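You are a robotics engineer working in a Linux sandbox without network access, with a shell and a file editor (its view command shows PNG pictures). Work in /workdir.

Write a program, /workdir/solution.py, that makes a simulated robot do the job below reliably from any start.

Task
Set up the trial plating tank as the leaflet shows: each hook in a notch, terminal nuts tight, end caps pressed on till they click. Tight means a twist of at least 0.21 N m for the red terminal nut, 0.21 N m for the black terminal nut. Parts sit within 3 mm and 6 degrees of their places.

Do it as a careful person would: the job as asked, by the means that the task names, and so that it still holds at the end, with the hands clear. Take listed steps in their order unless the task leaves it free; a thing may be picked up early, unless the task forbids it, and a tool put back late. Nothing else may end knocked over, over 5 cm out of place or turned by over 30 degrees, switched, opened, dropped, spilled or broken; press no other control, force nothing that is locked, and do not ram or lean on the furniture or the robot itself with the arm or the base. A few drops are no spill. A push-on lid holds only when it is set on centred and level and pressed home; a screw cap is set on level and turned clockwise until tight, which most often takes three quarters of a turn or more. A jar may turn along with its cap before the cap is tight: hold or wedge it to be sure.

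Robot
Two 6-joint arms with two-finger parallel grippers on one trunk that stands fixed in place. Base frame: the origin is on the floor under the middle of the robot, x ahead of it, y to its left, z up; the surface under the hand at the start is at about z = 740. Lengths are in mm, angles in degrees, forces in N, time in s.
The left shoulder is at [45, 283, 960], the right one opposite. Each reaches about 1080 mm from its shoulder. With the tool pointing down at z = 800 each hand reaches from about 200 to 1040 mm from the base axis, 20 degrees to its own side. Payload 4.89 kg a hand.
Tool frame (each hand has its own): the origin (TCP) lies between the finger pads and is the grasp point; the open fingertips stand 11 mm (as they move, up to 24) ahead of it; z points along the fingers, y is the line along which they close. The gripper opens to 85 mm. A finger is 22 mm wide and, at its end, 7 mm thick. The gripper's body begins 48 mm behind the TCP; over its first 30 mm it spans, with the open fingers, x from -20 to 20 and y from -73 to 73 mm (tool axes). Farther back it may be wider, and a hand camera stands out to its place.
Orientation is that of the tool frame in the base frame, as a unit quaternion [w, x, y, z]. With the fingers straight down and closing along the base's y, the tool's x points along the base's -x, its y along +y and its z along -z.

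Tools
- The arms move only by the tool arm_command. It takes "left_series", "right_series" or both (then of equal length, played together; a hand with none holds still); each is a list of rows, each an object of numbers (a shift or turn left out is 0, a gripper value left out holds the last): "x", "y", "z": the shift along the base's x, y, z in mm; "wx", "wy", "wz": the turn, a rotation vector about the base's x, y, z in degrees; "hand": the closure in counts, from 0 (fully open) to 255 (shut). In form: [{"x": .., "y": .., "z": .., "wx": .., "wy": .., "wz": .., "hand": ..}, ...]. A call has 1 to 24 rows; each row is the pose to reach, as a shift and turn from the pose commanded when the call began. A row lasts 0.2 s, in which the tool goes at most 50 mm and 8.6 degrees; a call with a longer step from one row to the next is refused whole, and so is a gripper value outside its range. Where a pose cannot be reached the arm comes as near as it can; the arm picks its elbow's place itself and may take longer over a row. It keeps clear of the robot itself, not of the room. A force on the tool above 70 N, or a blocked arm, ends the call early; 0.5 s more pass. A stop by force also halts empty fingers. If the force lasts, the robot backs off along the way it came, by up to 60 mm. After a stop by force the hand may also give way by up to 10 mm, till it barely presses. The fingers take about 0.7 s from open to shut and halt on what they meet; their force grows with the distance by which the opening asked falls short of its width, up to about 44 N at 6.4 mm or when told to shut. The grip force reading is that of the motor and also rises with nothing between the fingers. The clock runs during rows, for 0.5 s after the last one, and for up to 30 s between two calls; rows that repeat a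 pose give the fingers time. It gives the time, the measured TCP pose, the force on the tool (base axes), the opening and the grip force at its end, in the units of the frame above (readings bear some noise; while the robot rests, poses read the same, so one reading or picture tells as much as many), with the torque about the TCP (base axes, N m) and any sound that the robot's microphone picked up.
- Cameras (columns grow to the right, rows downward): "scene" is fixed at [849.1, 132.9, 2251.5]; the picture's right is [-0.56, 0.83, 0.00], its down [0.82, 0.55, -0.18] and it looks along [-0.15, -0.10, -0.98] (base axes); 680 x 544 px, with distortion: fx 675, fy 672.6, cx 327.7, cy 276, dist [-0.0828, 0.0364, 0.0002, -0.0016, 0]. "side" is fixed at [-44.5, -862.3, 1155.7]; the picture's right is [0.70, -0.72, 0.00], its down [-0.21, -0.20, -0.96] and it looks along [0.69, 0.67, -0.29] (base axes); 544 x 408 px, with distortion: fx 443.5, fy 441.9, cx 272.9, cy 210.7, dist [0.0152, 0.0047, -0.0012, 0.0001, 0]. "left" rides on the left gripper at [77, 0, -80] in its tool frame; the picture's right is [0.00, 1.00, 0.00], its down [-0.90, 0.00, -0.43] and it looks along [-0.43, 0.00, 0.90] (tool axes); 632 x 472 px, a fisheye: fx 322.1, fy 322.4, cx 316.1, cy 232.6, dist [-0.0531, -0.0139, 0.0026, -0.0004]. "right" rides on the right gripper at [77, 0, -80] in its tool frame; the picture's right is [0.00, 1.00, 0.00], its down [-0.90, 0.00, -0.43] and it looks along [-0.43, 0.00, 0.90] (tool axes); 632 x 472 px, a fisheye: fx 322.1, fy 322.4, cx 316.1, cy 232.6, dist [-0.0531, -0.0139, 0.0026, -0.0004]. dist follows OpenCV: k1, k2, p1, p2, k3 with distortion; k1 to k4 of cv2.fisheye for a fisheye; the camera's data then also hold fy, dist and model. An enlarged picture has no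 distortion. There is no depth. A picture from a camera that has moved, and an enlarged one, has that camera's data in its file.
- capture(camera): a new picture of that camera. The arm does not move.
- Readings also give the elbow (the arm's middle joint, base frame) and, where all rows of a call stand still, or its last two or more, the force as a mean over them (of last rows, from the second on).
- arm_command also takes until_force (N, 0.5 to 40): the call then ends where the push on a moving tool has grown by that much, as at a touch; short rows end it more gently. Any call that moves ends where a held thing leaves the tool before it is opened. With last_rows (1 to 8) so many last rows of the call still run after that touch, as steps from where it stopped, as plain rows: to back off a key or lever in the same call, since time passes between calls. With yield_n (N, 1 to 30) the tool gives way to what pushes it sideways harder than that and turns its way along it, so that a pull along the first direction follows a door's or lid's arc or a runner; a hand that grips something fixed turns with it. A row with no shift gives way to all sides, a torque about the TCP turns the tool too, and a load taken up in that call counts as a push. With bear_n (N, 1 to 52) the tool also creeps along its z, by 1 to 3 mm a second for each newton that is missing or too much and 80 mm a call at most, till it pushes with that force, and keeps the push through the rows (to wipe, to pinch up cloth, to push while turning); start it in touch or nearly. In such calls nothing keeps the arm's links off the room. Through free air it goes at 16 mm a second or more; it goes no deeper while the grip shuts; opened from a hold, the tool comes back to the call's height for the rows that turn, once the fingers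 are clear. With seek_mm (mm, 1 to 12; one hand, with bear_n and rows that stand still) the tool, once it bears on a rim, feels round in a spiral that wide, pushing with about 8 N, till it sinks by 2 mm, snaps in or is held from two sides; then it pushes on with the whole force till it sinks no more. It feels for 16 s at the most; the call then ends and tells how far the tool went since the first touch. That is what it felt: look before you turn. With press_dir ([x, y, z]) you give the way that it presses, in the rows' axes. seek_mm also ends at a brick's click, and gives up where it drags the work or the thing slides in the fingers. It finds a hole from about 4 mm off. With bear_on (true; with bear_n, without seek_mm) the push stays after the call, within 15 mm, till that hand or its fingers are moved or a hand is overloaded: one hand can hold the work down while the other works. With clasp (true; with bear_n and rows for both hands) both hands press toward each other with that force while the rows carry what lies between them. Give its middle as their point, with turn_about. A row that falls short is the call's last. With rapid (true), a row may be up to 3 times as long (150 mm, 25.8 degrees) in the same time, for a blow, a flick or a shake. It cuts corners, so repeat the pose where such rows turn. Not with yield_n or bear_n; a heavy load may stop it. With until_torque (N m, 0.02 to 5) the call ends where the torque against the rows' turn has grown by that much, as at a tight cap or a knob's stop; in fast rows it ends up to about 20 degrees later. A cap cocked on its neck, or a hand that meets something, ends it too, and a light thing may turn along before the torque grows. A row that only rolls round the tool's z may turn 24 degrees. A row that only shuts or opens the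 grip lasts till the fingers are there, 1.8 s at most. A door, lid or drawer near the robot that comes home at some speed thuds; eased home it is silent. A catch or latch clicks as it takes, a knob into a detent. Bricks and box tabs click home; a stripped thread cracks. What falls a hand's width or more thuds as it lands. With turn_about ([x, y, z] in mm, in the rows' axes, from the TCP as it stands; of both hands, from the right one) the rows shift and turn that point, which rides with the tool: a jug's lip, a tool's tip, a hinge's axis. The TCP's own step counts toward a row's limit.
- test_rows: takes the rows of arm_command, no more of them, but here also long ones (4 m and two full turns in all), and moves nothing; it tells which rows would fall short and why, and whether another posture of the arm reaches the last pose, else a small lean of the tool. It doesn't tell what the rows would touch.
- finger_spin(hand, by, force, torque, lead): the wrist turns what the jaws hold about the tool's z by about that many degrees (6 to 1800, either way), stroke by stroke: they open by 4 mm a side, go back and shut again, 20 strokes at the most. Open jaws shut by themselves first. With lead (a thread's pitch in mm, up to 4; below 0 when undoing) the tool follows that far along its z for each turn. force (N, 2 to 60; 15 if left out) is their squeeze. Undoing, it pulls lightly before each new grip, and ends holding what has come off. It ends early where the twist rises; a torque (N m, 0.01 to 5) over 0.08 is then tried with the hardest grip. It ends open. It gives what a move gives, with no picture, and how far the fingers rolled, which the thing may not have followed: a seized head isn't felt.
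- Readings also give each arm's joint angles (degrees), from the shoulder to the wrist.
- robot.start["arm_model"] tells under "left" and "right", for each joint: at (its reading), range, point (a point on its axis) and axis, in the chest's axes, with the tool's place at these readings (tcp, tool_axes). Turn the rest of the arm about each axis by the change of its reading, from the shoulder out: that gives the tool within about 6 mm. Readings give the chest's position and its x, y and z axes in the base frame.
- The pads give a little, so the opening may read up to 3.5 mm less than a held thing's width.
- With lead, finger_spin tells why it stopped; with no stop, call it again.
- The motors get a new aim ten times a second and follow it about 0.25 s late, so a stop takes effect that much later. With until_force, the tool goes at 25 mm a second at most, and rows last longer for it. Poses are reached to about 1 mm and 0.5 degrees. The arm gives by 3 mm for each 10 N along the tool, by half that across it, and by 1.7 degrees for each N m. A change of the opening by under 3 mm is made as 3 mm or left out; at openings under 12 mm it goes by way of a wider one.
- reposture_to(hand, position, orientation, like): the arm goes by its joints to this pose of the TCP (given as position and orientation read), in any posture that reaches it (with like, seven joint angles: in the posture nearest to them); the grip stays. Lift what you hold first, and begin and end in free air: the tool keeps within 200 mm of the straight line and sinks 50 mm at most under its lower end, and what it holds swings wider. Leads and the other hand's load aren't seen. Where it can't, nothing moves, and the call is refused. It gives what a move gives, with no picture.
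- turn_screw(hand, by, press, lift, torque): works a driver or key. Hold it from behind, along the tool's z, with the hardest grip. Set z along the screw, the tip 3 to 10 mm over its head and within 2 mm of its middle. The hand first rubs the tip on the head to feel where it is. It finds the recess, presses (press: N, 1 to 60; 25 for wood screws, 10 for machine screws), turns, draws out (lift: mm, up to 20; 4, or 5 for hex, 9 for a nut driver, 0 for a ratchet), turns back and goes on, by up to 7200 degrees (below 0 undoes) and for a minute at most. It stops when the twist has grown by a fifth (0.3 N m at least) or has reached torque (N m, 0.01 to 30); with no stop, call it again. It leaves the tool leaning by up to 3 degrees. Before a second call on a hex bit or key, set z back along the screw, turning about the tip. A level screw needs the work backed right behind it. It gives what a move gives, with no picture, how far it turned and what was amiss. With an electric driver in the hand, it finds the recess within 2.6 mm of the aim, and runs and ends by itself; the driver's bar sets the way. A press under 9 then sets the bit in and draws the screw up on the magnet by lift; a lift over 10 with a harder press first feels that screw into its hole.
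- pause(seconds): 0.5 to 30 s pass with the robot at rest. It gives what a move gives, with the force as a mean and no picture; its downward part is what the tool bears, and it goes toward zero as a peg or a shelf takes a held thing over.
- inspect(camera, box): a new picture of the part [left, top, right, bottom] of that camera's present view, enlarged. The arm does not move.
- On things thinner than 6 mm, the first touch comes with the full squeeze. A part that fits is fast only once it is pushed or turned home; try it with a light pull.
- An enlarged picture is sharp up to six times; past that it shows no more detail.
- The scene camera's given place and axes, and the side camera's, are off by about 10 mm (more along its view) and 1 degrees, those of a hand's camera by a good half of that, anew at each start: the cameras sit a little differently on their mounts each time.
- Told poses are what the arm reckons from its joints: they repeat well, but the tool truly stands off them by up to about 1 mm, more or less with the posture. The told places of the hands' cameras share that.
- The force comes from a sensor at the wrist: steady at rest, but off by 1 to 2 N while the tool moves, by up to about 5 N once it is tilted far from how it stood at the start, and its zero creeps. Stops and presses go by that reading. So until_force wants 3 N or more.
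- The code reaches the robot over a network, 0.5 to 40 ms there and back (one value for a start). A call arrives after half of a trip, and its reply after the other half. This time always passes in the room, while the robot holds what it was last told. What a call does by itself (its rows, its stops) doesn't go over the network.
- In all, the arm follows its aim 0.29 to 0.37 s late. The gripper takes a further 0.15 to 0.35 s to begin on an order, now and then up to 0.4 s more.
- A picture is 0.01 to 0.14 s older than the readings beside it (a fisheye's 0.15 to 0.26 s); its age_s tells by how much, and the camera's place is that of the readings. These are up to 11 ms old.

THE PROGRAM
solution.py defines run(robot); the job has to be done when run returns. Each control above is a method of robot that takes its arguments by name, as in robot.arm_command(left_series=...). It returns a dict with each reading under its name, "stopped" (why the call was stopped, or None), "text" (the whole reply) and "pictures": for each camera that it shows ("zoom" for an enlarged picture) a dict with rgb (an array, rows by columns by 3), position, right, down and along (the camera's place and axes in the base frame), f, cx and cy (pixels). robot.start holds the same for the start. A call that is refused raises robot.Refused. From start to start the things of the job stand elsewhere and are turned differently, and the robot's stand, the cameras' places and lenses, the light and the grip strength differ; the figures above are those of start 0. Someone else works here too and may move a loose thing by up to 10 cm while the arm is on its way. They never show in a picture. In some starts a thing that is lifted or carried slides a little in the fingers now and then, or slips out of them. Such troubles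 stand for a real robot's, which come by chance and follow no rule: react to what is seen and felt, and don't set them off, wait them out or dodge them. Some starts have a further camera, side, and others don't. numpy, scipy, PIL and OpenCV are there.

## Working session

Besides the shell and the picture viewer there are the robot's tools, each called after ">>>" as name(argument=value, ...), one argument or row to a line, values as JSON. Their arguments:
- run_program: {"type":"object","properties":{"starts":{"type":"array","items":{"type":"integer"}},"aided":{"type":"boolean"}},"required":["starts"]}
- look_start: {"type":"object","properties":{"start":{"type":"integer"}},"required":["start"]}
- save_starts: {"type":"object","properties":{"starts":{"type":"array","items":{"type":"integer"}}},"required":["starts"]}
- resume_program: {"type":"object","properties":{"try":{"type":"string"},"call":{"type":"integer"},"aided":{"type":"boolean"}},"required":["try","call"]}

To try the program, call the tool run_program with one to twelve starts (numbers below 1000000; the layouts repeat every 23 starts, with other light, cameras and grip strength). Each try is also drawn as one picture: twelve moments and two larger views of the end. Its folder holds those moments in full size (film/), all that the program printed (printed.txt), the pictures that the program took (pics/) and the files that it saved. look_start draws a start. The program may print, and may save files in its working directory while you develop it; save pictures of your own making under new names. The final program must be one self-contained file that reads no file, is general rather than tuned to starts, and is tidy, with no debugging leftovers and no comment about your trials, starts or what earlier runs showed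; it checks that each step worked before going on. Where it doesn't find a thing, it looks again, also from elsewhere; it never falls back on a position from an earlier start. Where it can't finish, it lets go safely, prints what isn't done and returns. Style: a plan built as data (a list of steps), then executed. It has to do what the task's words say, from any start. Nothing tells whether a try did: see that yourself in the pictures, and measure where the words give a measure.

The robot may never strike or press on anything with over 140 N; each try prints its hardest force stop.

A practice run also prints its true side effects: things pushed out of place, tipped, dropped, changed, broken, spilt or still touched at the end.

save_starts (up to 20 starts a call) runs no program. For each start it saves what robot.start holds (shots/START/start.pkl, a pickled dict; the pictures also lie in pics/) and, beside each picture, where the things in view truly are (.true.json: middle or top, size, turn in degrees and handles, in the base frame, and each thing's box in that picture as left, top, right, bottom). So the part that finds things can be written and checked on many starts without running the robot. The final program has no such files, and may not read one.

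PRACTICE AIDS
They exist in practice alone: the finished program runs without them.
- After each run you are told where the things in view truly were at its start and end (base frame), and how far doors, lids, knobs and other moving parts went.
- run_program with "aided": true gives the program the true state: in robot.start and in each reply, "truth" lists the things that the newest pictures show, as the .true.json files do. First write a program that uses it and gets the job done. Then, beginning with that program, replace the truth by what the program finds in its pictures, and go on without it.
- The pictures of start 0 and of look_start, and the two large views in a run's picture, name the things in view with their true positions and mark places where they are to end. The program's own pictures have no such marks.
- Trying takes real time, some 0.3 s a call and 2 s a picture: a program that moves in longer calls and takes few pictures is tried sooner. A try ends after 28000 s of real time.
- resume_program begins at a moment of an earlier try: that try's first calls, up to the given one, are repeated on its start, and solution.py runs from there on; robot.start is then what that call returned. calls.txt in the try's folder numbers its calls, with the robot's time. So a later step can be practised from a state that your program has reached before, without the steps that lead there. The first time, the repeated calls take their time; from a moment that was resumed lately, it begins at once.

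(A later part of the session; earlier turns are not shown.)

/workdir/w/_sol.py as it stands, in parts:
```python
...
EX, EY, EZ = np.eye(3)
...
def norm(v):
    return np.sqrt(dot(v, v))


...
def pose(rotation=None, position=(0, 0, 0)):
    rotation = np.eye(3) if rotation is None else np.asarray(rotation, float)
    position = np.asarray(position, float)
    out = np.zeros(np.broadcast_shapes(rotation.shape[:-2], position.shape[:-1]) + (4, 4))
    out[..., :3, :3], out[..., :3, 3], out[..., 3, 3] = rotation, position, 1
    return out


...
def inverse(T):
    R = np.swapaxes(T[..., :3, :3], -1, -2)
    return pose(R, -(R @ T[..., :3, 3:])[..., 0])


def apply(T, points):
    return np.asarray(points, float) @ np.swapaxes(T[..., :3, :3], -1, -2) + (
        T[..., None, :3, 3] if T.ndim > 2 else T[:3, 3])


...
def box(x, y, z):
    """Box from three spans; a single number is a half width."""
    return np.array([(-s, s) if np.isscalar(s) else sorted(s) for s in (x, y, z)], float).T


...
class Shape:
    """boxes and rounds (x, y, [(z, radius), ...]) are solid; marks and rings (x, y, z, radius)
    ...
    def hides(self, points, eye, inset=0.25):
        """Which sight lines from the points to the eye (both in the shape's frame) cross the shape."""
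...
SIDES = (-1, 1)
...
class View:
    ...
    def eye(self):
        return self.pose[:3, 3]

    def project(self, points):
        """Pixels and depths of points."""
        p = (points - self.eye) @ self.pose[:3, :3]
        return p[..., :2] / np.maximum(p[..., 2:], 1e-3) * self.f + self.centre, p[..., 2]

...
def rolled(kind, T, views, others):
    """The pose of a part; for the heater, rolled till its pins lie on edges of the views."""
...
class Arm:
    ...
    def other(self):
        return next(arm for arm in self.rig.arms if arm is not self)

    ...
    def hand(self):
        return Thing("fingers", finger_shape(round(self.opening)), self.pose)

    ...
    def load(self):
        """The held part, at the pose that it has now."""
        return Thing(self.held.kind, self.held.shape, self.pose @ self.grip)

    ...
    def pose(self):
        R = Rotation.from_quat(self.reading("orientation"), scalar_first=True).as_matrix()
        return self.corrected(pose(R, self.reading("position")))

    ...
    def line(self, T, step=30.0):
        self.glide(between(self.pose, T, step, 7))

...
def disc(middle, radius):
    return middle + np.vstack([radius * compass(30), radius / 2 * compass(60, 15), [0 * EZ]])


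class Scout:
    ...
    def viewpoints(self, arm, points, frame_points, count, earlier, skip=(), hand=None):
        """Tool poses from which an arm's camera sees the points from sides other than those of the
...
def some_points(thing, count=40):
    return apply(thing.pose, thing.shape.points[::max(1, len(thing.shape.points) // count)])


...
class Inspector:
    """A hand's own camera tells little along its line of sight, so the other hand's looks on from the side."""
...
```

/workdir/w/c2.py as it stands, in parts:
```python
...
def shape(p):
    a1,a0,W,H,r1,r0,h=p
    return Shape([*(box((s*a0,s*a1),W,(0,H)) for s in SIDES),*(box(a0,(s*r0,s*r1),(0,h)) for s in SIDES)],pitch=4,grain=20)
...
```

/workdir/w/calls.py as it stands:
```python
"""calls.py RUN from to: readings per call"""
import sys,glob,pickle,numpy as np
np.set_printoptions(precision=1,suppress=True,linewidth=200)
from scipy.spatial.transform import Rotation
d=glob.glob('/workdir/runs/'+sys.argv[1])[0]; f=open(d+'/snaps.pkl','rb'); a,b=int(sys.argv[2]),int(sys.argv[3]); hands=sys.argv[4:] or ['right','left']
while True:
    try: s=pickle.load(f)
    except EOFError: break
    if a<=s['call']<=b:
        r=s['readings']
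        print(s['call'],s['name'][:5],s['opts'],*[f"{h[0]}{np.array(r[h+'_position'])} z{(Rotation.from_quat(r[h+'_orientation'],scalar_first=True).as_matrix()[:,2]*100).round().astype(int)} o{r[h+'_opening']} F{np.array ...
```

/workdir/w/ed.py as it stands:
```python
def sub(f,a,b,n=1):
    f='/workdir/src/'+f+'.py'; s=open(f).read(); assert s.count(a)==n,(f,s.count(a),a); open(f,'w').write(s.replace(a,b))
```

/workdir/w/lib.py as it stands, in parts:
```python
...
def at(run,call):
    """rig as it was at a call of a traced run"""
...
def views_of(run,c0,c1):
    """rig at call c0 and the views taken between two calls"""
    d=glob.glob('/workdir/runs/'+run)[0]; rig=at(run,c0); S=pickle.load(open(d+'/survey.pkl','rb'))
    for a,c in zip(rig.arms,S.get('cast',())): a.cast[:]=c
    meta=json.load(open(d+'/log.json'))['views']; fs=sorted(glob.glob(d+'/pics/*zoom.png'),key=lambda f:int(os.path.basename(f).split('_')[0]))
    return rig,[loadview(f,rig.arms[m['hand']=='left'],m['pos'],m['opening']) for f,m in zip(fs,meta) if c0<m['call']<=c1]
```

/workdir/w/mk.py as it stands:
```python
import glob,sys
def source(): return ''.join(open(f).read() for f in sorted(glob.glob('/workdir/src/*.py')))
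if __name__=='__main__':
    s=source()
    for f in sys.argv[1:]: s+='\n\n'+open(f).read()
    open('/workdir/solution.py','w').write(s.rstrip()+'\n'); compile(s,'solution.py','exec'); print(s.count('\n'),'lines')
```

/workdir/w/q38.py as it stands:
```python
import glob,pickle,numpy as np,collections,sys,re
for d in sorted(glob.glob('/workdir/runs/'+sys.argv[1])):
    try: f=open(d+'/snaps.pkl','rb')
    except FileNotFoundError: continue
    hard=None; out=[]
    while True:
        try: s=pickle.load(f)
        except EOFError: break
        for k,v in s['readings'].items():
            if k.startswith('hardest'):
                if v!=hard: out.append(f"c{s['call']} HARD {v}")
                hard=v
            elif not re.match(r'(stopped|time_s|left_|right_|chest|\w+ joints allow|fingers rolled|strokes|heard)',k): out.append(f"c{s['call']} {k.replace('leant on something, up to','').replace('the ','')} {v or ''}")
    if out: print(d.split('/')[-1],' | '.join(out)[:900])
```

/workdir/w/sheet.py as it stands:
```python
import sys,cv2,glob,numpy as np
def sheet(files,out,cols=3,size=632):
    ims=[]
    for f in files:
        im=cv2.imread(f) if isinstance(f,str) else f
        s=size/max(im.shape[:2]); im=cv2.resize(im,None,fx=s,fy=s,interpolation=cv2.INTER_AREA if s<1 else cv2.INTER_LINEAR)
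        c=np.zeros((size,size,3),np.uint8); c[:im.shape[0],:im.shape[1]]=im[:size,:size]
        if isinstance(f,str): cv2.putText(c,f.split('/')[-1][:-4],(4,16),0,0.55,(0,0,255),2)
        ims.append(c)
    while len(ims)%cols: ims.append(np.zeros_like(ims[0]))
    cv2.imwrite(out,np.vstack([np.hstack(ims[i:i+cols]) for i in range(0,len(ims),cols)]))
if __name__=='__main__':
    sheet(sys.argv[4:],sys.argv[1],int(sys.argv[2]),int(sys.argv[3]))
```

```bash
cd /workdir; grep -n "finger_shape" src/*.py; grep -n "def finger_shape" -B3 -A28 src/15_models.py; sed -n 1,140p src/10_shape.py; grep -n "blinds" -B3 -A8 src/20_fit.py | head -120
```

```text
src/15_models.py:36:def finger_shape(opening):
src/40_arm.py:83:        return Thing("fingers", finger_shape(round(self.opening)), self.pose)
src/70_grips.py:204:    own, fingers, to_own = gripper_balls(width, True), finger_shape(width), inverse(hold) @ theirs
33-
34-
35-@cache
36:def finger_shape(opening):
37-    h, tip = opening / 2, finger_reach(opening)
38-    return Shape([box(11, (s * h, s * (h + 7)), (tip - 37.5, tip)) for s in SIDES], [(0, 0, [(-300, 39), (-90, 39)])],
39-                 glass=[box(7, (s * (h + 7), s * (h + 13.5)), (tip - 45, tip - 6)) for s in SIDES]
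40-                 + [box(20, (s * min(h, 12), s * 68), (-90, tip - 39)) for s in SIDES], grain=20)
41-
42-
43-SHAPES = {
44-    "tank": Shape(
45-        [*(box((s * 107, s * 145), (-104.3, 57.6), (115, DECK)) for s in SIDES),
46-         box(145, (57.6, 104.7), (115, DECK)), box(107, (-104.3, -98.5), (115, 118.6))],
47-        [(s * POST_X, y, [(DECK, 3.9), (POST_TOP - 1.8, 3.9), (POST_TOP, 2.95)])
48-         for s in SIDES for y in (FRONT_Y, MIDDLE_Y, BACK_Y)],
49-        [line for s, y in ((1, FRONT_Y), (-1, MIDDLE_Y), (1, BACK_Y))
50-         for line in rectangle((s * 109.3, s * 143.1), (y - 20, y + 20), DECK)],
51-        [(-70, HOLE_Y, DECK, 7.8), (0, HOLE_Y, DECK, 3.9), (70, HOLE_Y, DECK, 8.7)],
52-        [box(124.5, (-104.3, 99), (0, 12)), box(124.5, (-104.3, -98.5), (12, 115)), box(124.5, (92, 99), (12, 115)),
53-         *(box((s * 118, s * 124.5), (-98.5, 92), (12, 115)) for s in SIDES)], grain=20),
54-    "rack": Shape([box(118, 54, (0, 7.7)), *(box((s * 108, s * 118), 45, (7.7, 114.5)) for s in SIDES),
55-                   *(box(108, (s * 26, s * 40), (104.5, 114.5)) for s in SIDES)], pitch=5, grain=20),
56-    "stand": Shape([box(32, 94.7, (0, 7.7)), box(20, 94.7, (102.5, 110.2)),
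57-                    *(box(20, (s * 87, s * 94.7), (7.7, 102.5)) for s in SIDES)], pitch=5, grain=20),
58-    "cradle": Shape([*(box((s * 74, s * 85.5), 61, (0, 14)) for s in SIDES),
59-                     *(box(74, (s * 51.5, s * 61), (0, 4)) for s in SIDES)], pitch=4, grain=20),
60-    "shelf": Shape([box((0, 200), 215, (86, 99)), *(box((0, 200), (s * 201, s * 215), (0, 86)) for s in SIDES)],
61-                   glass=[box((225, 400), 2000, (0, 1500)), box((90, 225), 212, (99, 230))], pitch=8, grain=900),
62-    "leaflet": Shape(glass=[box((0, 12), 212, (-4, 304))], marks=rectangle(0, 210, 300), grain=900),
63-    "heater": turned((-98, 3.4), (-91.5, 6.8), (0, 6.8), (0, 13), (27.6, 13), (29.6, 11), more=PINS),
64-    "thermometer": turned((-99, 1.5), (-94.5, 2.95), (0, 2.95), (0, 16), (14.2, 16)),
# ---------------------------------------------------------------------------------------------
# Shapes: unions of boxes and of turned profiles along the local z axis
# ---------------------------------------------------------------------------------------------

def box(x, y, z):
    """Box from three spans; a single number is a half width."""
    return np.array([(-s, s) if np.isscalar(s) else sorted(s) for s in (x, y, z)], float).T


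def rectangle(x, y, z):
    (x0, y0, _), (x1, y1, _) = box(x, y, 0)
    ends = [(x0, y0, z), (x1, y0, z), (x1, y1, z), (x0, y1, z)]
    return [(ends[i - 1], ends[i]) for i in range(4)]


def spread(low, high, pitch):
    n = max(1, int(round((high - low) / pitch)))
    return low + (np.arange(n) + 0.5) * (high - low) / n


class Shape:
    """boxes and rounds (x, y, [(z, radius), ...]) are solid; marks and rings (x, y, z, radius)
    are further edges on their faces; glass is solid too, but shows no edges worth following.
    A fit must find edges both above and below the height of the neck."""

    def __init__(self, boxes=(), rounds=(), marks=(), rings=(), glass=(), pitch=3.0, grain=2.5, neck=-1.0):
        self.neck = neck
        self.boxes = np.array(list(boxes) + list(glass)).reshape(-1, 2, 3)
        self.drums = np.array([(x, y, z0, z1, min(r0, r1), max(r0, r1)) for x, y, profile in rounds
                               for (z0, r0), (z1, r1) in zip(profile, profile[1:]) if z1 > z0]).reshape(-1, 6)
        lines = [np.array(m, float) for m in marks] + [e for b in boxes for e in self._real_edges(b)]
        self.lines = np.array(lines).reshape(-1, 2, 3)
        samples = [(a + unit(b - a) * s, unit(b - a)) for a, b in self.lines if norm(b - a) > 2.5
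                   for s in spread(0.7, norm(b - a) - 0.7, pitch)]
        circles = list(rings) + [(x, y, z, r) for x, y, profile in rounds for z, r in profile if r > 1.6]
        for x, y, z, r in circles:
            samples += [((x, y, z) + r * bearing(a), bearing(a + 90))
                        for a in spread(0, 360, min(30, np.degrees(pitch / r)))]
        self.points, self.tangents = np.array(samples).reshape(-1, 2, 3).transpose(1, 0, 2)
        self.flanks = np.array([(x, y, z, np.interp(z, (z0, z1), (r0, r1))) for x, y, profile in rounds
                                for (z0, r0), (z1, r1) in zip(profile, profile[1:]) if z1 - z0 > 4 * abs(r1 - r0) + 2
                                for z in spread(z0 + 0.5, z1 - 0.5, min(pitch, 3))]).reshape(-1, 4)
        hull = [box((x - r, x + r), (y - r, y + r), (z0, z1)) for x, y, z0, z1, _, r in self.drums]
        extremes = np.array(list(self.boxes) + hull).reshape(-1, 3)
        self.bounds = np.array([extremes.min(0), extremes.max(0)])
        self.middle, self.radius = self.bounds.mean(0), norm(self.bounds[1] - self.bounds[0]) / 2
        self.cores = np.array([np.average(b, 0, (1 - s, s)) for b in self.boxes for s in (0.35, 0.65)] + [
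            (x + dx, y, (z0 + z1) / 2) for x, y, z0, z1, r, _ in self.drums if r > 8.5 for dx in (-r / 3, r / 3)])
        self.skin, self.sparse_skin = self.surface(grain), self.surface(3 * grain)

    def _real_edges(self, b):
        """The stretches of a box's edges along which the whole shape has a corner."""
        for axis in range(3):
            u, v = (axis + 1) % 3, (axis + 2) % 3
            cuts = np.unique(np.clip(self.boxes[:, :, axis], b[0, axis], b[1, axis]))
            for i, j in itertools.product((0, 1), repeat=2):
                line = np.zeros((len(cuts), 3))
                line[:, axis], line[:, u], line[:, v] = cuts, b[i, u], b[j, v]
                solid = sum(self.distance((line[1:] + line[:-1]) / 2 + np.eye(3)[u] * du + np.eye(3)[v] * dv) < 0
                            for du in (-0.1, 0.1) for dv in (-0.1, 0.1))
                flips = np.nonzero(np.diff(np.r_[0, solid % 2, 0]))[0]
                yield from (line[[start, stop]] for start, stop in flips.reshape(-1, 2))

    def surface(self, grain):
        """Points over the surface, about four grains apart."""
        points = []
        for b in self.boxes:
            steps = [np.linspace(lo, hi, 2 + int((hi - lo) / (4 * grain))) for lo, hi in b.T]
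            grid = np.array(list(itertools.product(*steps)))
            points += list(grid[((grid == b[0]) | (grid == b[1])).any(1)])
        for x, y, z0, z1, _, r in self.drums:
            points += [(x, y, z) + r * bearing(a) for z in np.linspace(z0, z1, 2 + int((z1 - z0) / (3 * grain)))
                       for a in range(0, 360, 30 if r > 8 else 90)]
        return np.array(points)

    def distance(self, points):
        """Signed distance of points (in the shape's frame) from its surface."""
        p = np.asarray(points, np.float32)
        x, y, z = p[..., 0], p[..., 1], p[..., 2]
        best = np.full(p.shape[:-1], 1e6, np.float32)
        gaps = [[np.abs(v - float(lo + hi) / 2) - float(hi - lo) / 2 for v, lo, hi in zip((x, y, z), *b)]
                for b in self.boxes]
        gaps += [[np.hypot(x - cx, y - cy) - r, np.abs(z - (z0 + z1) / 2) - (z1 - z0) / 2]
                 for cx, cy, z0, z1, _, r in self.drums.tolist()]
        for gap in gaps:
            outside = np.sqrt(sum(np.maximum(g, 0) ** 2 for g in gap))
            best = np.minimum(best, outside + np.minimum(np.maximum.reduce(gap), 0))
        return best

    def hides(self, points, eye, inset=0.25):
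        """Which sight lines from the points to the eye (both in the shape's frame) cross the shape."""
        d = eye - points
        d[np.abs(d) < 1e-9] = 1e-9
        hidden = np.zeros(len(points), bool)
        if len(self.boxes):
            start, way = np.ascontiguousarray(points.T)[:, None], np.ascontiguousarray(d.T)[:, None]
            a, b = ((self.boxes[:, end].T[..., None] + inward - start) / way
                    for end, inward in enumerate((inset, -inset)))
            enter, leave = np.minimum(a, b).max(0), np.maximum(a, b).min(0)
            hidden |= (np.maximum(enter, 0) < np.minimum(leave, 1)).any(0)
        if len(self.drums):
            x, y, z0, z1, r, _ = self.drums.T[:, :, None]
            a, b = (z0 + 0.1 - points[:, 2]) / d[:, 2], (z1 - 0.1 - points[:, 2]) / d[:, 2]
            enter, leave = np.maximum(np.minimum(a, b), 0), np.minimum(np.maximum(a, b), 1)
            px, py = points[:, 0] - x, points[:, 1] - y
            t = np.clip(-(px * d[:, 0] + py * d[:, 1]) / (d[:, 0] ** 2 + d[:, 1] ** 2), enter, leave)
            hidden |= ((enter < leave) & (np.hypot(px + t * d[:, 0], py + t * d[:, 1]) < r - inset)).any(0)
        return hidden

    def outline(self, eye):
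        """Points and tangents of the edges that an eye (in the shape's frame) sees."""
        points, tangents = self.points, self.tangents
        if len(self.flanks):
            axis, r = self.flanks[:, :3], self.flanks[:, 3:]
            toward = (eye - axis) * (1, 1, 0)
            c = np.minimum(r / np.maximum(norm(toward), 1e-6)[:, None], 1)
            near, side = axis + unit(toward) * r * c, cross(EZ, unit(toward)) * r * np.sqrt(1 - c * c)
            points = np.vstack([points, near + side, near - side])
            tangents = np.vstack([tangents, np.tile(EZ, (2 * len(axis), 1))])
        seen = ~self.hides(points, eye) & (np.abs(dot(unit(eye - points), tangents)) < 0.96)
        return points[seen], tangents[seen]


@dataclass(eq=False)
class Thing:
    """score tells how well it was seen, seat is the step that it has done, failed lists the holds
    that did not work, rests counts how often it was put down, and home is where a fixture stood
    before it was slid aside."""
    kind: str
    shape: Shape
    pose: np.ndarray
    score: float = 0.0
    seat: object = None
    confirmed: bool = False
    failed: list = field(default_factory=list)
    rests: int = 0
    home: np.ndarray = None

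    @property
    def middle(self):
4-
5-class View:
6-    """An enlarged (undistorted) picture with its camera's pose and colour cast, and the tool's
7:    pose as told; blinds hide part of it."""
8-
9-    def __init__(self, picture, hand, told, cast):
10-        self.told, self.pose, self.cast = told, None, cast
11:        self.hand, self.rgb, self.blinds = hand, picture["rgb"], []
12-        self.f, self.centre = picture["f"], np.array([picture["cx"], picture["cy"]], float)
13-        self.size = np.array(self.rgb.shape[1::-1])
14-        self._slopes = None
15-
16-    @property
17-    def eye(self):
18-        return self.pose[:3, 3]
19-
--
37-        if not seen.any():
38-            return seen
39-        middle = points[seen].mean(0)
40:        reach, others = norm(points[seen] - middle).max(), [*self.blinds, *others]
41-        poses, bounds = np.array([other.pose for other in others]), np.array([other.shape.bounds for other in others])
42-        ends = (np.array([middle, self.eye]) - poses[:, None, :3, 3]) @ poses[:, :3, :3]
43-        a, b = ((bounds[:, k] + pad - ends[:, 0]) / (ends[:, 1] - ends[:, 0] + 1e-9)
44-                for k, pad in enumerate((-reach, reach)))
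45-        for k in np.nonzero(np.minimum(a, b).max(1, initial=0) < np.maximum(a, b).min(1, initial=1))[0]:
46-            seen[seen] = ~others[k].shape.hides((points[seen] - poses[k, :3, 3]) @ poses[k, :3, :3], ends[k, 1])
47-        return seen
48-
```

```bash
cd /workdir; sed -n 195,225p src/70_grips.py; cat > w/q40.py <<'E'
from lib import *
rig,V=views_of('035_start141',501,503)
a=rig.arms[0]; print(a.name,[v.hand for v in V])
v=V[1]; print('eye in tool',apply(inverse(a.pose),v.eye))
im=v.rgb[:,:,::-1].copy()
for b in (box((58,100),19,(-122,-76)),box((30,60),12,(-122,-92))):
    S=Shape([b])
    for l in S.lines:
        p=v.project(apply(a.pose,l))[0]
        cv2.line(im,tuple(p[0].astype(int)),tuple(p[1].astype(int)),(0,255,0),1)
cv2.imwrite('/workdir/w/a.png',im)
E
cd w; OMP_NUM_THREADS=1 python3 q40.py
```

```text
            gap[gap > 1] = np.where(links > 6, gap[gap > 1], -1)
            np.maximum.at(snags, k[gap > 1], world.snags(centres[gap > 1, ::3], balls[::3, 3]))
        worst[k] = np.minimum(worst[k], gap)
        cost[worst < 1] = np.inf
    return cost + 0.3 * np.maximum(4.5 - worst, 0) + snags


def share_well(hold, width, theirs, their_width, margin):
    """Can a gripper come, shut and open at their hold while another has this hold on the same part?"""
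    own, fingers, to_own = gripper_balls(width, True), finger_shape(width), inverse(hold) @ theirs
    for gape, back in ((GAPE, 0), (0, 0), (GAPE, 25)):
        balls = gripper_balls(their_width + gape, True)
        centres = apply(to_own @ shift(z=-back), balls[:, :3])
        if ((fingers.distance(centres) - balls[:, 3]).min() < margin
                or (cdist(centres, own[:, :3]) - balls[:, 3:] - own[:, 3]).min() < margin):
            return False
    return True


def cheapest(moves):
    return min(moves, key=lambda move: move.cost, default=NO_MOVE)


def along_legs(legs):
    """Shifts, about 5 mm apart, along a way."""
    ends = np.cumsum(legs, 0)
    return np.vstack([np.linspace(a, b, int(norm(b - a) / 5) + 2)[1:] for a, b in zip([0 * EZ, *ends], ends)])


class Planner:
    """Chooses the moves that take one part to the seat of a step; with no step, to a free place on the bench."""
right ['right', 'left']
eye in tool [-135.74   -2.23 -265.4 ]
```

```bash
cd /workdir/w; sed -i 's/for b in (box.*$/for b in (box((-55,-30),19,(-122,-80)),):/' q40.py; OMP_NUM_THREADS=1 python3 q40.py
```

```text
right ['right', 'left']
eye in tool [-135.74   -2.23 -265.4 ]
```

View /workdir/w/a.png

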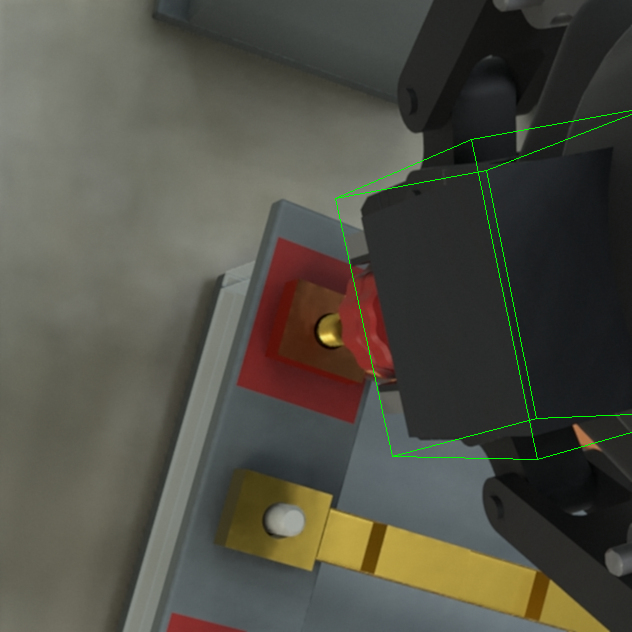

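```bash
cd /workdir; cp -r src src_ctx15; cd w; cat > e50.py <<'E'
from ed import sub
sub('15_models','''                 + [box(20, (s * min(h, 12), s * 68), (-90, tip - 39)) for s in SIDES], grain=20)''',
'''                 + [box(20, (s * min(h, 12), s * 68), (-90, tip - 39)) for s in SIDES]
                 + [box((-54, -30), 19, (-122, -80)), box((45, 100), 20, (-122, -94))], grain=20)''')
sub('78_inspect','''    """A hand's own camera tells little along its line of sight, so the other hand's looks on from the side."""

    def __init__(self, rig, scout):
        self.rig, self.scout, self.world = rig, scout, rig.world
''','''    """A hand's own camera tells little along its line of sight, so the other hand's looks on from the side.
    misses lists the places at which a held part was not made out, each with the onlooking eye."""

    def __init__(self, rig, scout):
        self.rig, self.scout, self.world, self.misses = rig, scout, rig.world, []
''')
sub('78_inspect','''        own_eye = (arm.pose @ arm.mount)[:3, 3]
        for T in self.scout.viewpoints(arm.other, points, frame_points, 2, [own_eye], (), arm.hand)[0]:''',
'''        eyes = [eye for place, eye in self.misses if norm(place - arm.load.middle) < 30][-2:]
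        eyes.append((arm.pose @ arm.mount)[:3, 3])
        for T in self.scout.viewpoints(arm.other, points, frame_points, 2, eyes, (), arm.hand)[0]:''')
sub('78_inspect','''            arm.grip = inverse(arm.pose) @ rolled(part.kind, found[np.argmax(scores)][0], views, others)
''','''            arm.grip = inverse(arm.pose) @ rolled(part.kind, found[np.argmax(scores)][0], views, others)
        else:
            self.misses += [(part.middle, view.eye) for view in views[1:]]
''')
E
python3 e50.py; export OMP_NUM_THREADS=1 OPENBLAS_NUM_THREADS=1; python3 lib.py; cd ..; python3 w/q38.py '035*' | cut -c1-200 | head -30; python3 w/tr.py '035_start149' | cut -c1-260 | head -40
```

```text
035_start145 c849 right hand out of reach, approached as far as arm can row 11 (row 11: joint 3 at its end (1 is at the shoulder); short by 7.0 mm and 0.0 degrees)
035_start149 (cf)(cf)(cf)(cf)(cf)(cf)(cf)(cf)(cf)(comb)missing {'cap': 1} [[0.96,1.0,1.05] [0.94,1.0,1.06]] #-2 #-1 #0 ks0, #1 k<unshi F 0.39 n6><g2 0.33 0.39 [0.9,-2.7,-0.4,3.0,0.8,-0.7] n7>h<g2 0.27 0.64 [-0.6,-28.8,-4.2,18.4,-0.3,-0.5] n8>h<g2 0.64 0.66 [0.
```

```bash
cd /workdir; export OMP_NUM_THREADS=1 OPENBLAS_NUM_THREADS=1; python3 w/tr.py '035_start149' | fold -w 250 | head -40; python3 w/calls.py 035_start145 843 852 right | cut -c1-200; python3 w/tr.py '035_start145' | fold -w 250 | head
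```

```text
035_start149 (cf)(cf)(cf)(cf)(cf)(cf)(cf)(cf)(cf)(comb)missing {'cap': 1} [[0.96,1.0,1.05] [0.94,1.0,1.06]] #-2 #-1 #0 ks0, #1 k<unshi F 0.39 n6><g2 0.33 0.39 [0.9,-2.7,-0.4,3.0,0.8,-0.7] n7>h<g2 0.27 0.64 [-0.6,-28.8,-4.2,18.4,-0.3,-0.5] n8>h<g2 0.6
4 0.66 [0.5,-2.1,0.6,0.7,0.2,1.4] n9>s0, #2 ks0, #3 ks1, #4 ks0, #5 ks1, #6 ks8,T #7 ks8,T #8 ks8,T #9 k<sight F 0.00 n40>(cf) k<sight F 0.00 n41>r(cf) ks3,* #10 k<shut 17.90>r(cf) ks3,* #11(AGAIN)(SEARCH)(comb)(AGAIN)(SEARCH)(comb)(AGAIN)(SEARCH)(co
mb)(AGAIN)(SEARCH)(comb)[cap[491,-403,749]z1.0 s0.61] ks4,* #12 khs0, #13 k<shut 19.90><g2 0.80 0.80 [-1.1,0.6,-0.8,-0.2,6.3,1.2] n64>r(cf) ks6, #14 k<shut 19.90><g2 0.01 0.23 [0.0,0.0,0.0,0.0,0.0,0.0] n71>r(cf(comb)[panel[407,-16,744]z0.23 s0.70] no
) ks6, #15 ks3, #16 k<sight F 0.04 n82>(cf(comb)[anode[874,-527,754]z-0.0 s0.60] no)(reloc)[rack[759,-368,798]z1.0 s0.56] ks6, #17 khs-0, #18 kr(cf) khs-0, #-1 SLIDErack(reloc) review<ss True 0.42 [0.3,0.1,-0.5,0.0,0.3,-150.0] n104>(reloc) #-1 END@57
00
843 arm_c {} r[ 888.8 -407.   814.8] z[-23  67 -71] o48.8 F[3.6 1.7 2.5] q[-18  75   0  19  63  56  43]  
844 arm_c {'until_force': 8} r[ 872.2 -361.3  765.2] z[-23  66 -71] o48.8 F[3.2 1.2 2.7] q[-16  71   0  36  78  55  46]  
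845 arm_c {} r[ 872.3 -361.5  765.4] z[-23  66 -71] o40.0 F[3.5 1.2 2.8] q[-16  71   0  36  77  55  46]  
846 arm_c {'until_force': 12} r[ 872.1 -361.5  885.1] z[-23  66 -71] o38.4 F[3.1 1.7 0.8] q[-16  65   0  30  66  55  46]  
847 arm_c {'until_force': 12} r[ 872.5 -361.6  905.4] z[-23  67 -71] o0.0 F[3.5 1.1 2.3] q[-16  65   0  26  62  55  46] stopped in row 4 (right hand): the held thing left the tool; 
848 pause {'seconds': 0.5} r[ 872.5 -361.6  905.2] z[-23  67 -71] o0.0 F[3.3 1.3 2.2] q[-16  65   0  26  62  55  46]  
849 arm_c {'until_force': 12} r[ 882.  -394.   940.2] z[-23  66 -71] o0.0 F[3.7 1.5 2.4] q[-17  75   0   1  46  56  44]  
850 arm_c {} r[ 881.9 -394.   940.3] z[-23  66 -71] o84.8 F[3.8 1.4 2.7] q[-17  75   0   1  46  56  44]  
851 arm_c {} r[ 883.3 -323.9  985.3] z[-15   1 -99] o84.8 F[ 0.9 -0.6 -0.4] q[-3 60  0 20 72 90 -2]  
852 pause {'seconds': 0.5} r[ 883.2 -323.2  985.5] z[-15   1 -99] o84.8 F[ 0.9 -0.7 -0.2] q[-3 60  0 20 72 90 -2]  
035_start145 (cf)(cf)(cf)(cf)(cf)(cf)missing {'cradle': 1} [[1.0,1.0,0.98] [1.01,1.0,0.98]] #-2 #-1 #0 ks-0, #1 ks-0, #2 ks-0, #3 ks1, #4 ks1, #5 k(cf) ks1, #6 ks8,T #7 ks<g2 0.38 0.38 [-0.0,-0.6,0.1,-0.3,-0.4,-0.0] n32>8,T #8 ks8,T #9 ks3,* #10 kr(c
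f) ks3,* #11 k<shut 17.60><g2 0.34 0.35 [0.4,0.6,-0.4,0.2,0.2,0.2] n50>r(cf) ks<DROP[656,124,813]>(SEARCH)(comb)[cap[600,127,749]z1.0 s0.64] ks2,* #12 khs0, #13 khs<g2 0.62 0.63 [0.7,0.1,-3.3,-0.0,0.1,-0.8] n66>s1, #14 k<shut 0.00>(reloc)(cf(comb)[pa
nel[865,-325,744]z0.23 s0.69] no)<c835 the fingers did not get hold of the panel> k<shut 40.00><DROP[864,-326,884]>(SEARCH)(comb)[panel[808,-353,748]z0.13 s0.57] k<g2 0.34 0.58 [0.8,-0.5,-0.2,-5.3,-3.2,2.4] n73>r(cf) khs-0, #15 k<sight F 0.02 n80>(cf
(comb)[anode[678,-370,745]z0.22 s0.66] no)(reloc) kh<DROP[548,-240,871]>(SEARCH)(comb)[anode[595,-327,751]z0.0 s0.60] khs0, #16 khs0, #17 kr(cf) khs<g2 0.59 0.59 [1.4,-0.2,-4.1,0.1,-4.7,0.3] n101>s-0, #18 k<sight F 0.74 n105>(cf(comb)[anode[763,-427,
751]z0.27 s0.66] no)(reloc) khs-0, #-1 review<ss True 0.41 [-0.1,0.5,-0.9,-0.4,0.1,75.0] n113>(reloc) #-1 END@2980
```

```bash
cd /workdir/w; export OMP_NUM_THREADS=1 OPENBLAS_NUM_THREADS=1; cat > q41.py <<'E'
import time; time.sleep(3)
from lib import *
rig=at('035_start141',499); a=rig.arms[0]; sc=Scout(rig); ins=Inspector(rig,sc)
spot=np.array([702,-32,873.])
pts=some_points(a.load); points,fp=(np.vstack([pts,disc(spot+2*EZ,r)]) for r in (15,50))
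own=(a.pose@a.mount)[:3,3]
eyes=[]
for k in range(3):
    P,w=sc.viewpoints(a.other,points,fp,2,eyes[-2:]+[own],(),a.hand)
    for T in P:
        e=(T@a.other.mount)[:3,3]
        print(k,apply(inverse(a.pose),e),(~a.hand.shape.hides(apply(inverse(a.pose),pts),apply(inverse(a.pose),e))).mean(),w)
    eyes.append((P[0]@a.other.mount)[:3,3])
E
python3 q41.py
```

```text
0 [-177.56   73.04  -92.37] 0.8409090909090909 63.79755867895078
0 [-65.78 180.59 -92.02] 0.29545454545454547 63.79755867895078
1 [ 88.93 169.48 -92.4 ] 0.4090909090909091 40.95437801136231
1 [184.2   47.08 -93.25] 0.8636363636363636 40.95437801136231
2 [184.2   47.08 -93.25] 0.8636363636363636 23.92307564988402
2 [-103.5   108.08 -139.91] 0.4772727272727273 23.92307564988402
```

```bash
cd /workdir; export OMP_NUM_THREADS=1 OPENBLAS_NUM_THREADS=1; grep -n -E "AGAIN|look_again|search|comb|find|confirm" runs/035_start149/trace.txt | awk '{c=substr($3,2)+0} 1' | cut -c1-170 | sed -n 1,140p | grep -v "= confirm True" | head -120
```

```text
1: 144 c128 = find [<tank [687, -102, 811] z[0.0, -0.0, 1.0] s0.64>]
2: 144 c128 = find [<shelf [1059, -119, 1490] z[-0.0, 0.0, 1.0] s0.57>]
3: 144 c128 = find [<rack [730, -419, 798] z[-0.0, 0.0, 1.0] s0.53>]
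4: 144 c128 = find [<stand [716, 276, 795] z[-0.0, 0.01, 1.0] s0.65>]
5: 144 c128 = find [<heater [774, 277, 820] z[-0.0, 0.0, 1.0] s0.58>]
6: 144 c128 = find [<air pipe [716, 276, 817] z[-0.0, 0.0, 1.0] s0.57>]
7: 144 c128 = find [<anode bar [678, 111, 762] z[-0.0, 0.01, 1.0] s0.65> <anode bar [679, 69, 762] z[-0.0, -0.01, 1.0] s0.62>]
8: 144 c128 = find [<cathode bar [677, 153, 762] z[-0.0, 0.01, 1.0] s0.63>]
9: 144 c128 = find [<panel [876, -522, 744] z[0.49, -0.84, 0.22] s0.62> <panel [753, -343, 748] z[-0.95, 0.0, 0.32] s0.53> <panel [654, -470, 743] z[0.01, 0.97, 0.23] s0.
10: 144 c128 = find [<anode [865, -393, 745] z[0.67, -0.71, 0.21] s0.52> <anode [702, -263, 743] z[-0.9, -0.37, 0.21] s0.48> <anode [525, -265, 744] z[-0.98, 0.05, 0.2] s
11: 144 c128 = find [<red nut [533, -475, 750] z[-0.02, -0.02, 1.0] s0.58> <red nut [476, -104, 750] z[-0.01, 0.01, 1.0] s0.57>]
12: 144 c128 = find [<black nut [642, -372, 750] z[-0.02, -0.02, 1.0] s0.64>]
13: 144 c128 = find [<thermometer [664, 346, 750] z[0.99, -0.04, 0.13] s0.49>]
14: 144 c128 = find [<cap [776, -270, 749] z[-0.01, -0.01, 1.0] s0.50> <cap [497, -243, 749] z[-0.0, 0.02, 1.0] s0.45>]
15: 144 c128 = find [<anode [799, -546, 750] z[-0.49, 0.82, 0.3] s0.46>]
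16: 144 c128 = find [<cradle [678, 112, 747] z[-0.0, 0.0, 1.0] s0.46>]
17: 144 c128 > confirm <cap [497, -243, 749] z[-0.0, 0.02, 1.0] s0.45>
19: 187 c137 > confirm <anode [799, -546, 750] z[-0.49, 0.82, 0.3] s0.46>
21: 213 c149 > confirm <anode [702, -263, 743] z[-0.9, -0.37, 0.21] s0.48>
23: 227 c158 > confirm <thermometer [664, 346, 750] z[0.99, -0.04, 0.13] s0.49>
25: 246 c168 > confirm <cap [776, -270, 749] z[-0.01, -0.01, 1.0] s0.50>
27: 265 c179 > confirm <anode [865, -393, 745] z[0.67, -0.71, 0.21] s0.52>
29: 278 c188 > confirm <panel [753, -343, 748] z[-0.95, 0.0, 0.32] s0.53>
31: 297 c199 > confirm <red nut [476, -104, 750] z[-0.01, 0.01, 1.0] s0.57>
33: 313 c208 > confirm <air pipe [716, 276, 817] z[-0.0, 0.0, 1.0] s0.57>
35: 324 c217 > comb [704.37, -304.97, 753.74] 85 arr
36: 352 c236 > comb [659.17, -464.86, 753.74] 85 arr
37: 380 c254 > comb [841.65, -537.93, 753.74] 85 arr
38: 411 c273 > comb [847.45, -377.68, 753.74] 85 arr
39: 436 c291 > comb [539.06, -256.61, 753.74] 85 arr
40: 470 c310 > comb [684.85, 53.66, 753.74] 85 arr
41: 499 c328 > comb [868.43, -216.41, 753.74] 85 arr
42: 531 c346 > comb [688.04, -228.54, 753.74] 85 arr
43: 565 c366 > comb [571.59, -19.3, 753.74] 85 arr
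44: 597 c384 > comb [839.92, -61.11, 753.74] 85 arr
45: 622 c402 > comb [674.94, -377.56, 753.74] 85 arr
46: 647 c420 > comb [601.88, 128.35, 753.74] 85 arr
47: 678 c439 > comb [749.73, -483.6, 753.74] 85 arr
48: 714 c457 > comb [810.53, 67.39, 753.74] 85 arr
168:1939 c786  > confirm <cap [776, -270, 749] z[-0.0, -0.0, 1.0] s0.66>
175:2008 c820  > confirm <cap [400, 1, 749] z[0.0, -0.01, 1.0] s0.68>
195:2124 c880  > confirm <cap [401, 0, 749] z[-0.0, -0.01, 1.0] s0.75>
209:2192 c919 > look_again cap []
210:2192 c919  > search cap [687.43, -102.43, 810.74]
211:2192 c919   > comb [687.43, -102.43, 753.74] 140
212:2252 c959   > comb [687.27, -105.06, 761.73] 125 arr n7
213:2438 c1106   > comb [675.34, -96.64, 753.74] 85 arr
214:2488 c1124   > comb [583.09, -164.25, 753.74] 85 arr
215:2518 c1143   > comb [944.29, -331.63, 753.74] 85 arr
216:2556 c1163   > comb [747.69, -179.04, 753.74] 85 arr
217:2589 c1183   > comb [606.23, -713.29, 753.74] 85 arr
218:2620 c1201   > comb [721.15, -25.4, 753.74] 85 arr
219:2658 c1220   > comb [727.52, 178.9, 753.74] 85 arr
220:2682 c1238   > comb [448.17, -714.55, 753.74] 85 arr
221:2713 c1257   > comb [867.51, -477.41, 753.74] 85 arr
222:2748 c1276   > comb [787.5, -375.15, 753.74] 85 arr
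223:2776 c1294   > comb [804.7, -756.64, 753.74] 85 arr
224:2814 c1313   > comb [671.85, -506.1, 753.74] 85 arr
225:2845 c1331   > comb [526.12, -270.42, 753.74] 85 arr
226:2874 c1349   > comb [907.44, 63.4, 753.74] 85 arr
227:2906 c1368 > look_again cap []
228:2906 c1368  > search cap [687.43, -102.43, 810.74]
229:2906 c1368   > comb [687.43, -102.43, 753.74] 140
230:2969 c1408   > comb [687.27, -105.06, 761.73] 125 arr n7
231:3142 c1546   > comb [668.88, 353.75, 753.74] 85 arr
232:3192 c1565   > comb [959.16, -731.17, 753.74] 85 arr
233:3232 c1585   > comb [497.04, -404.91, 753.74] 85 arr
234:3259 c1604   > comb [857.88, -75.17, 753.74] 85 arr
235:3294 c1624   > comb [602.29, -134.02, 753.74] 85 arr
236:3323 c1643   > comb [852.6, -596.16, 753.74] 85 arr
237:3355 c1662   > comb [1017.7, 102.41, 753.74] 85 arr
238:3389 c1681   > comb [1018.71, -355.95, 753.74] 85 arr
239:3411 c1699   > comb [297.9, -299.34, 753.74] 85 arr
240:3434 c1717   > comb [618.7, 23.55, 753.74] 85 arr
241:3469 c1737   > comb [307.99, -80.66, 753.74] 85 arr
242:3495 c1755   > comb [1037.45, -687.64, 753.74] 85 arr
243:3532 c1775   > comb [642.2, 215.52, 753.74] 85 arr
244:3565 c1795   > comb [667.46, 477.69, 753.74] 85 arr
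245:3589 c1813 > look_again cap []
246:3589 c1813  > search cap [687.43, -102.43, 810.74]
247:3589 c1813   > comb [687.43, -102.43, 753.74] 140
248:3655 c1852   > comb [687.27, -105.06, 761.73] 125 arr n7
249:3831 c1996   > comb [864.72, -220.57, 753.74] 85 arr
250:3884 c2015   > comb [725.79, -165.86, 753.74] 85 arr
251:3910 c2033   > comb [781.51, 288.65, 753.74] 85 arr
252:3952 c2053   > comb [311.85, 73.29, 753.74] 85 arr
253:3975 c2071   > comb [727.91, -476.1, 753.74] 85 arr
254:4004 c2089   > comb [742.92, 35.94, 753.74] 85 arr
255:4042 c2109   > comb [341.82, -684.41, 753.74] 85 arr
256:4068 c2127   > comb [706.36, -314.27, 753.74] 85 arr
257:4100 c2145   > comb [618.43, -715.86, 753.74] 85 arr
258:4133 c2164   > comb [470.83, -678.81, 753.74] 85 arr
259:4159 c2182   > comb [872.58, -352.07, 753.74] 85 arr
260:4192 c2200   > comb [308.14, 205.21, 753.74] 85 arr
261:4229 c2220   > comb [901.75, 503.43, 753.74] 85 arr
262:4271 c2242   > comb [809.14, -749.7, 753.74] 85 arr
263:4311 c2262 > look_again cap []
264:4311 c2262  > search cap [687.43, -102.43, 810.74]
265:4311 c2262   > comb [687.43, -102.43, 753.74] 140
266:4379 c2303   > comb [687.27, -105.06, 761.73] 125 arr n7
267:4553 c2444   > comb [318.31, -183.67, 753.74] 85 arr
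268:4603 c2463   > comb [527.77, -274.06, 753.74] 85 arr
269:4629 c2482    = find [<cap [491, -403, 749] z[-0.01, -0.01, 1.0] s0.61>]
302:4879 c2590  > confirm <panel [425, 200, 746] z[-0.15, -0.96, 0.22] s0.73>
323:5030 c2662  > confirm <panel [400, 0, 743] z[0.91, 0.36, 0.22] s0.57>
324:5049 c2677   > comb [399.94, -0.05, 753.74] 110 None n5
325:5073 c2696    = find [<panel [407, -16, 744] z[0.63, 0.74, 0.23] s0.70>]
326:5073 c2696  = confirm False
353:5219 c2769  > confirm <anode [798, -546, 749] z[-0.49, 0.82, 0.3] s0.70>
354:5246 c2786   > comb [798.01, -545.64, 753.74] 110 None n5
355:5275 c2805    = find [<anode [874, -527, 754] z[0.51, 0.86, -0.0] s0.60>]
356:5275 c2805  = confirm False
358:5296 c2820   = find [<rack [759, -368, 798] z[-0.0, -0.0, 1.0] s0.56>]
391:5504 c2925  > confirm <anode [400, 0, 744] z[0.76, -0.6, 0.22] s0.70>
409:5653 c3011   = find [<rack [730, -419, 798] z[0.0, -0.0, 1.0] s0.56>]
```

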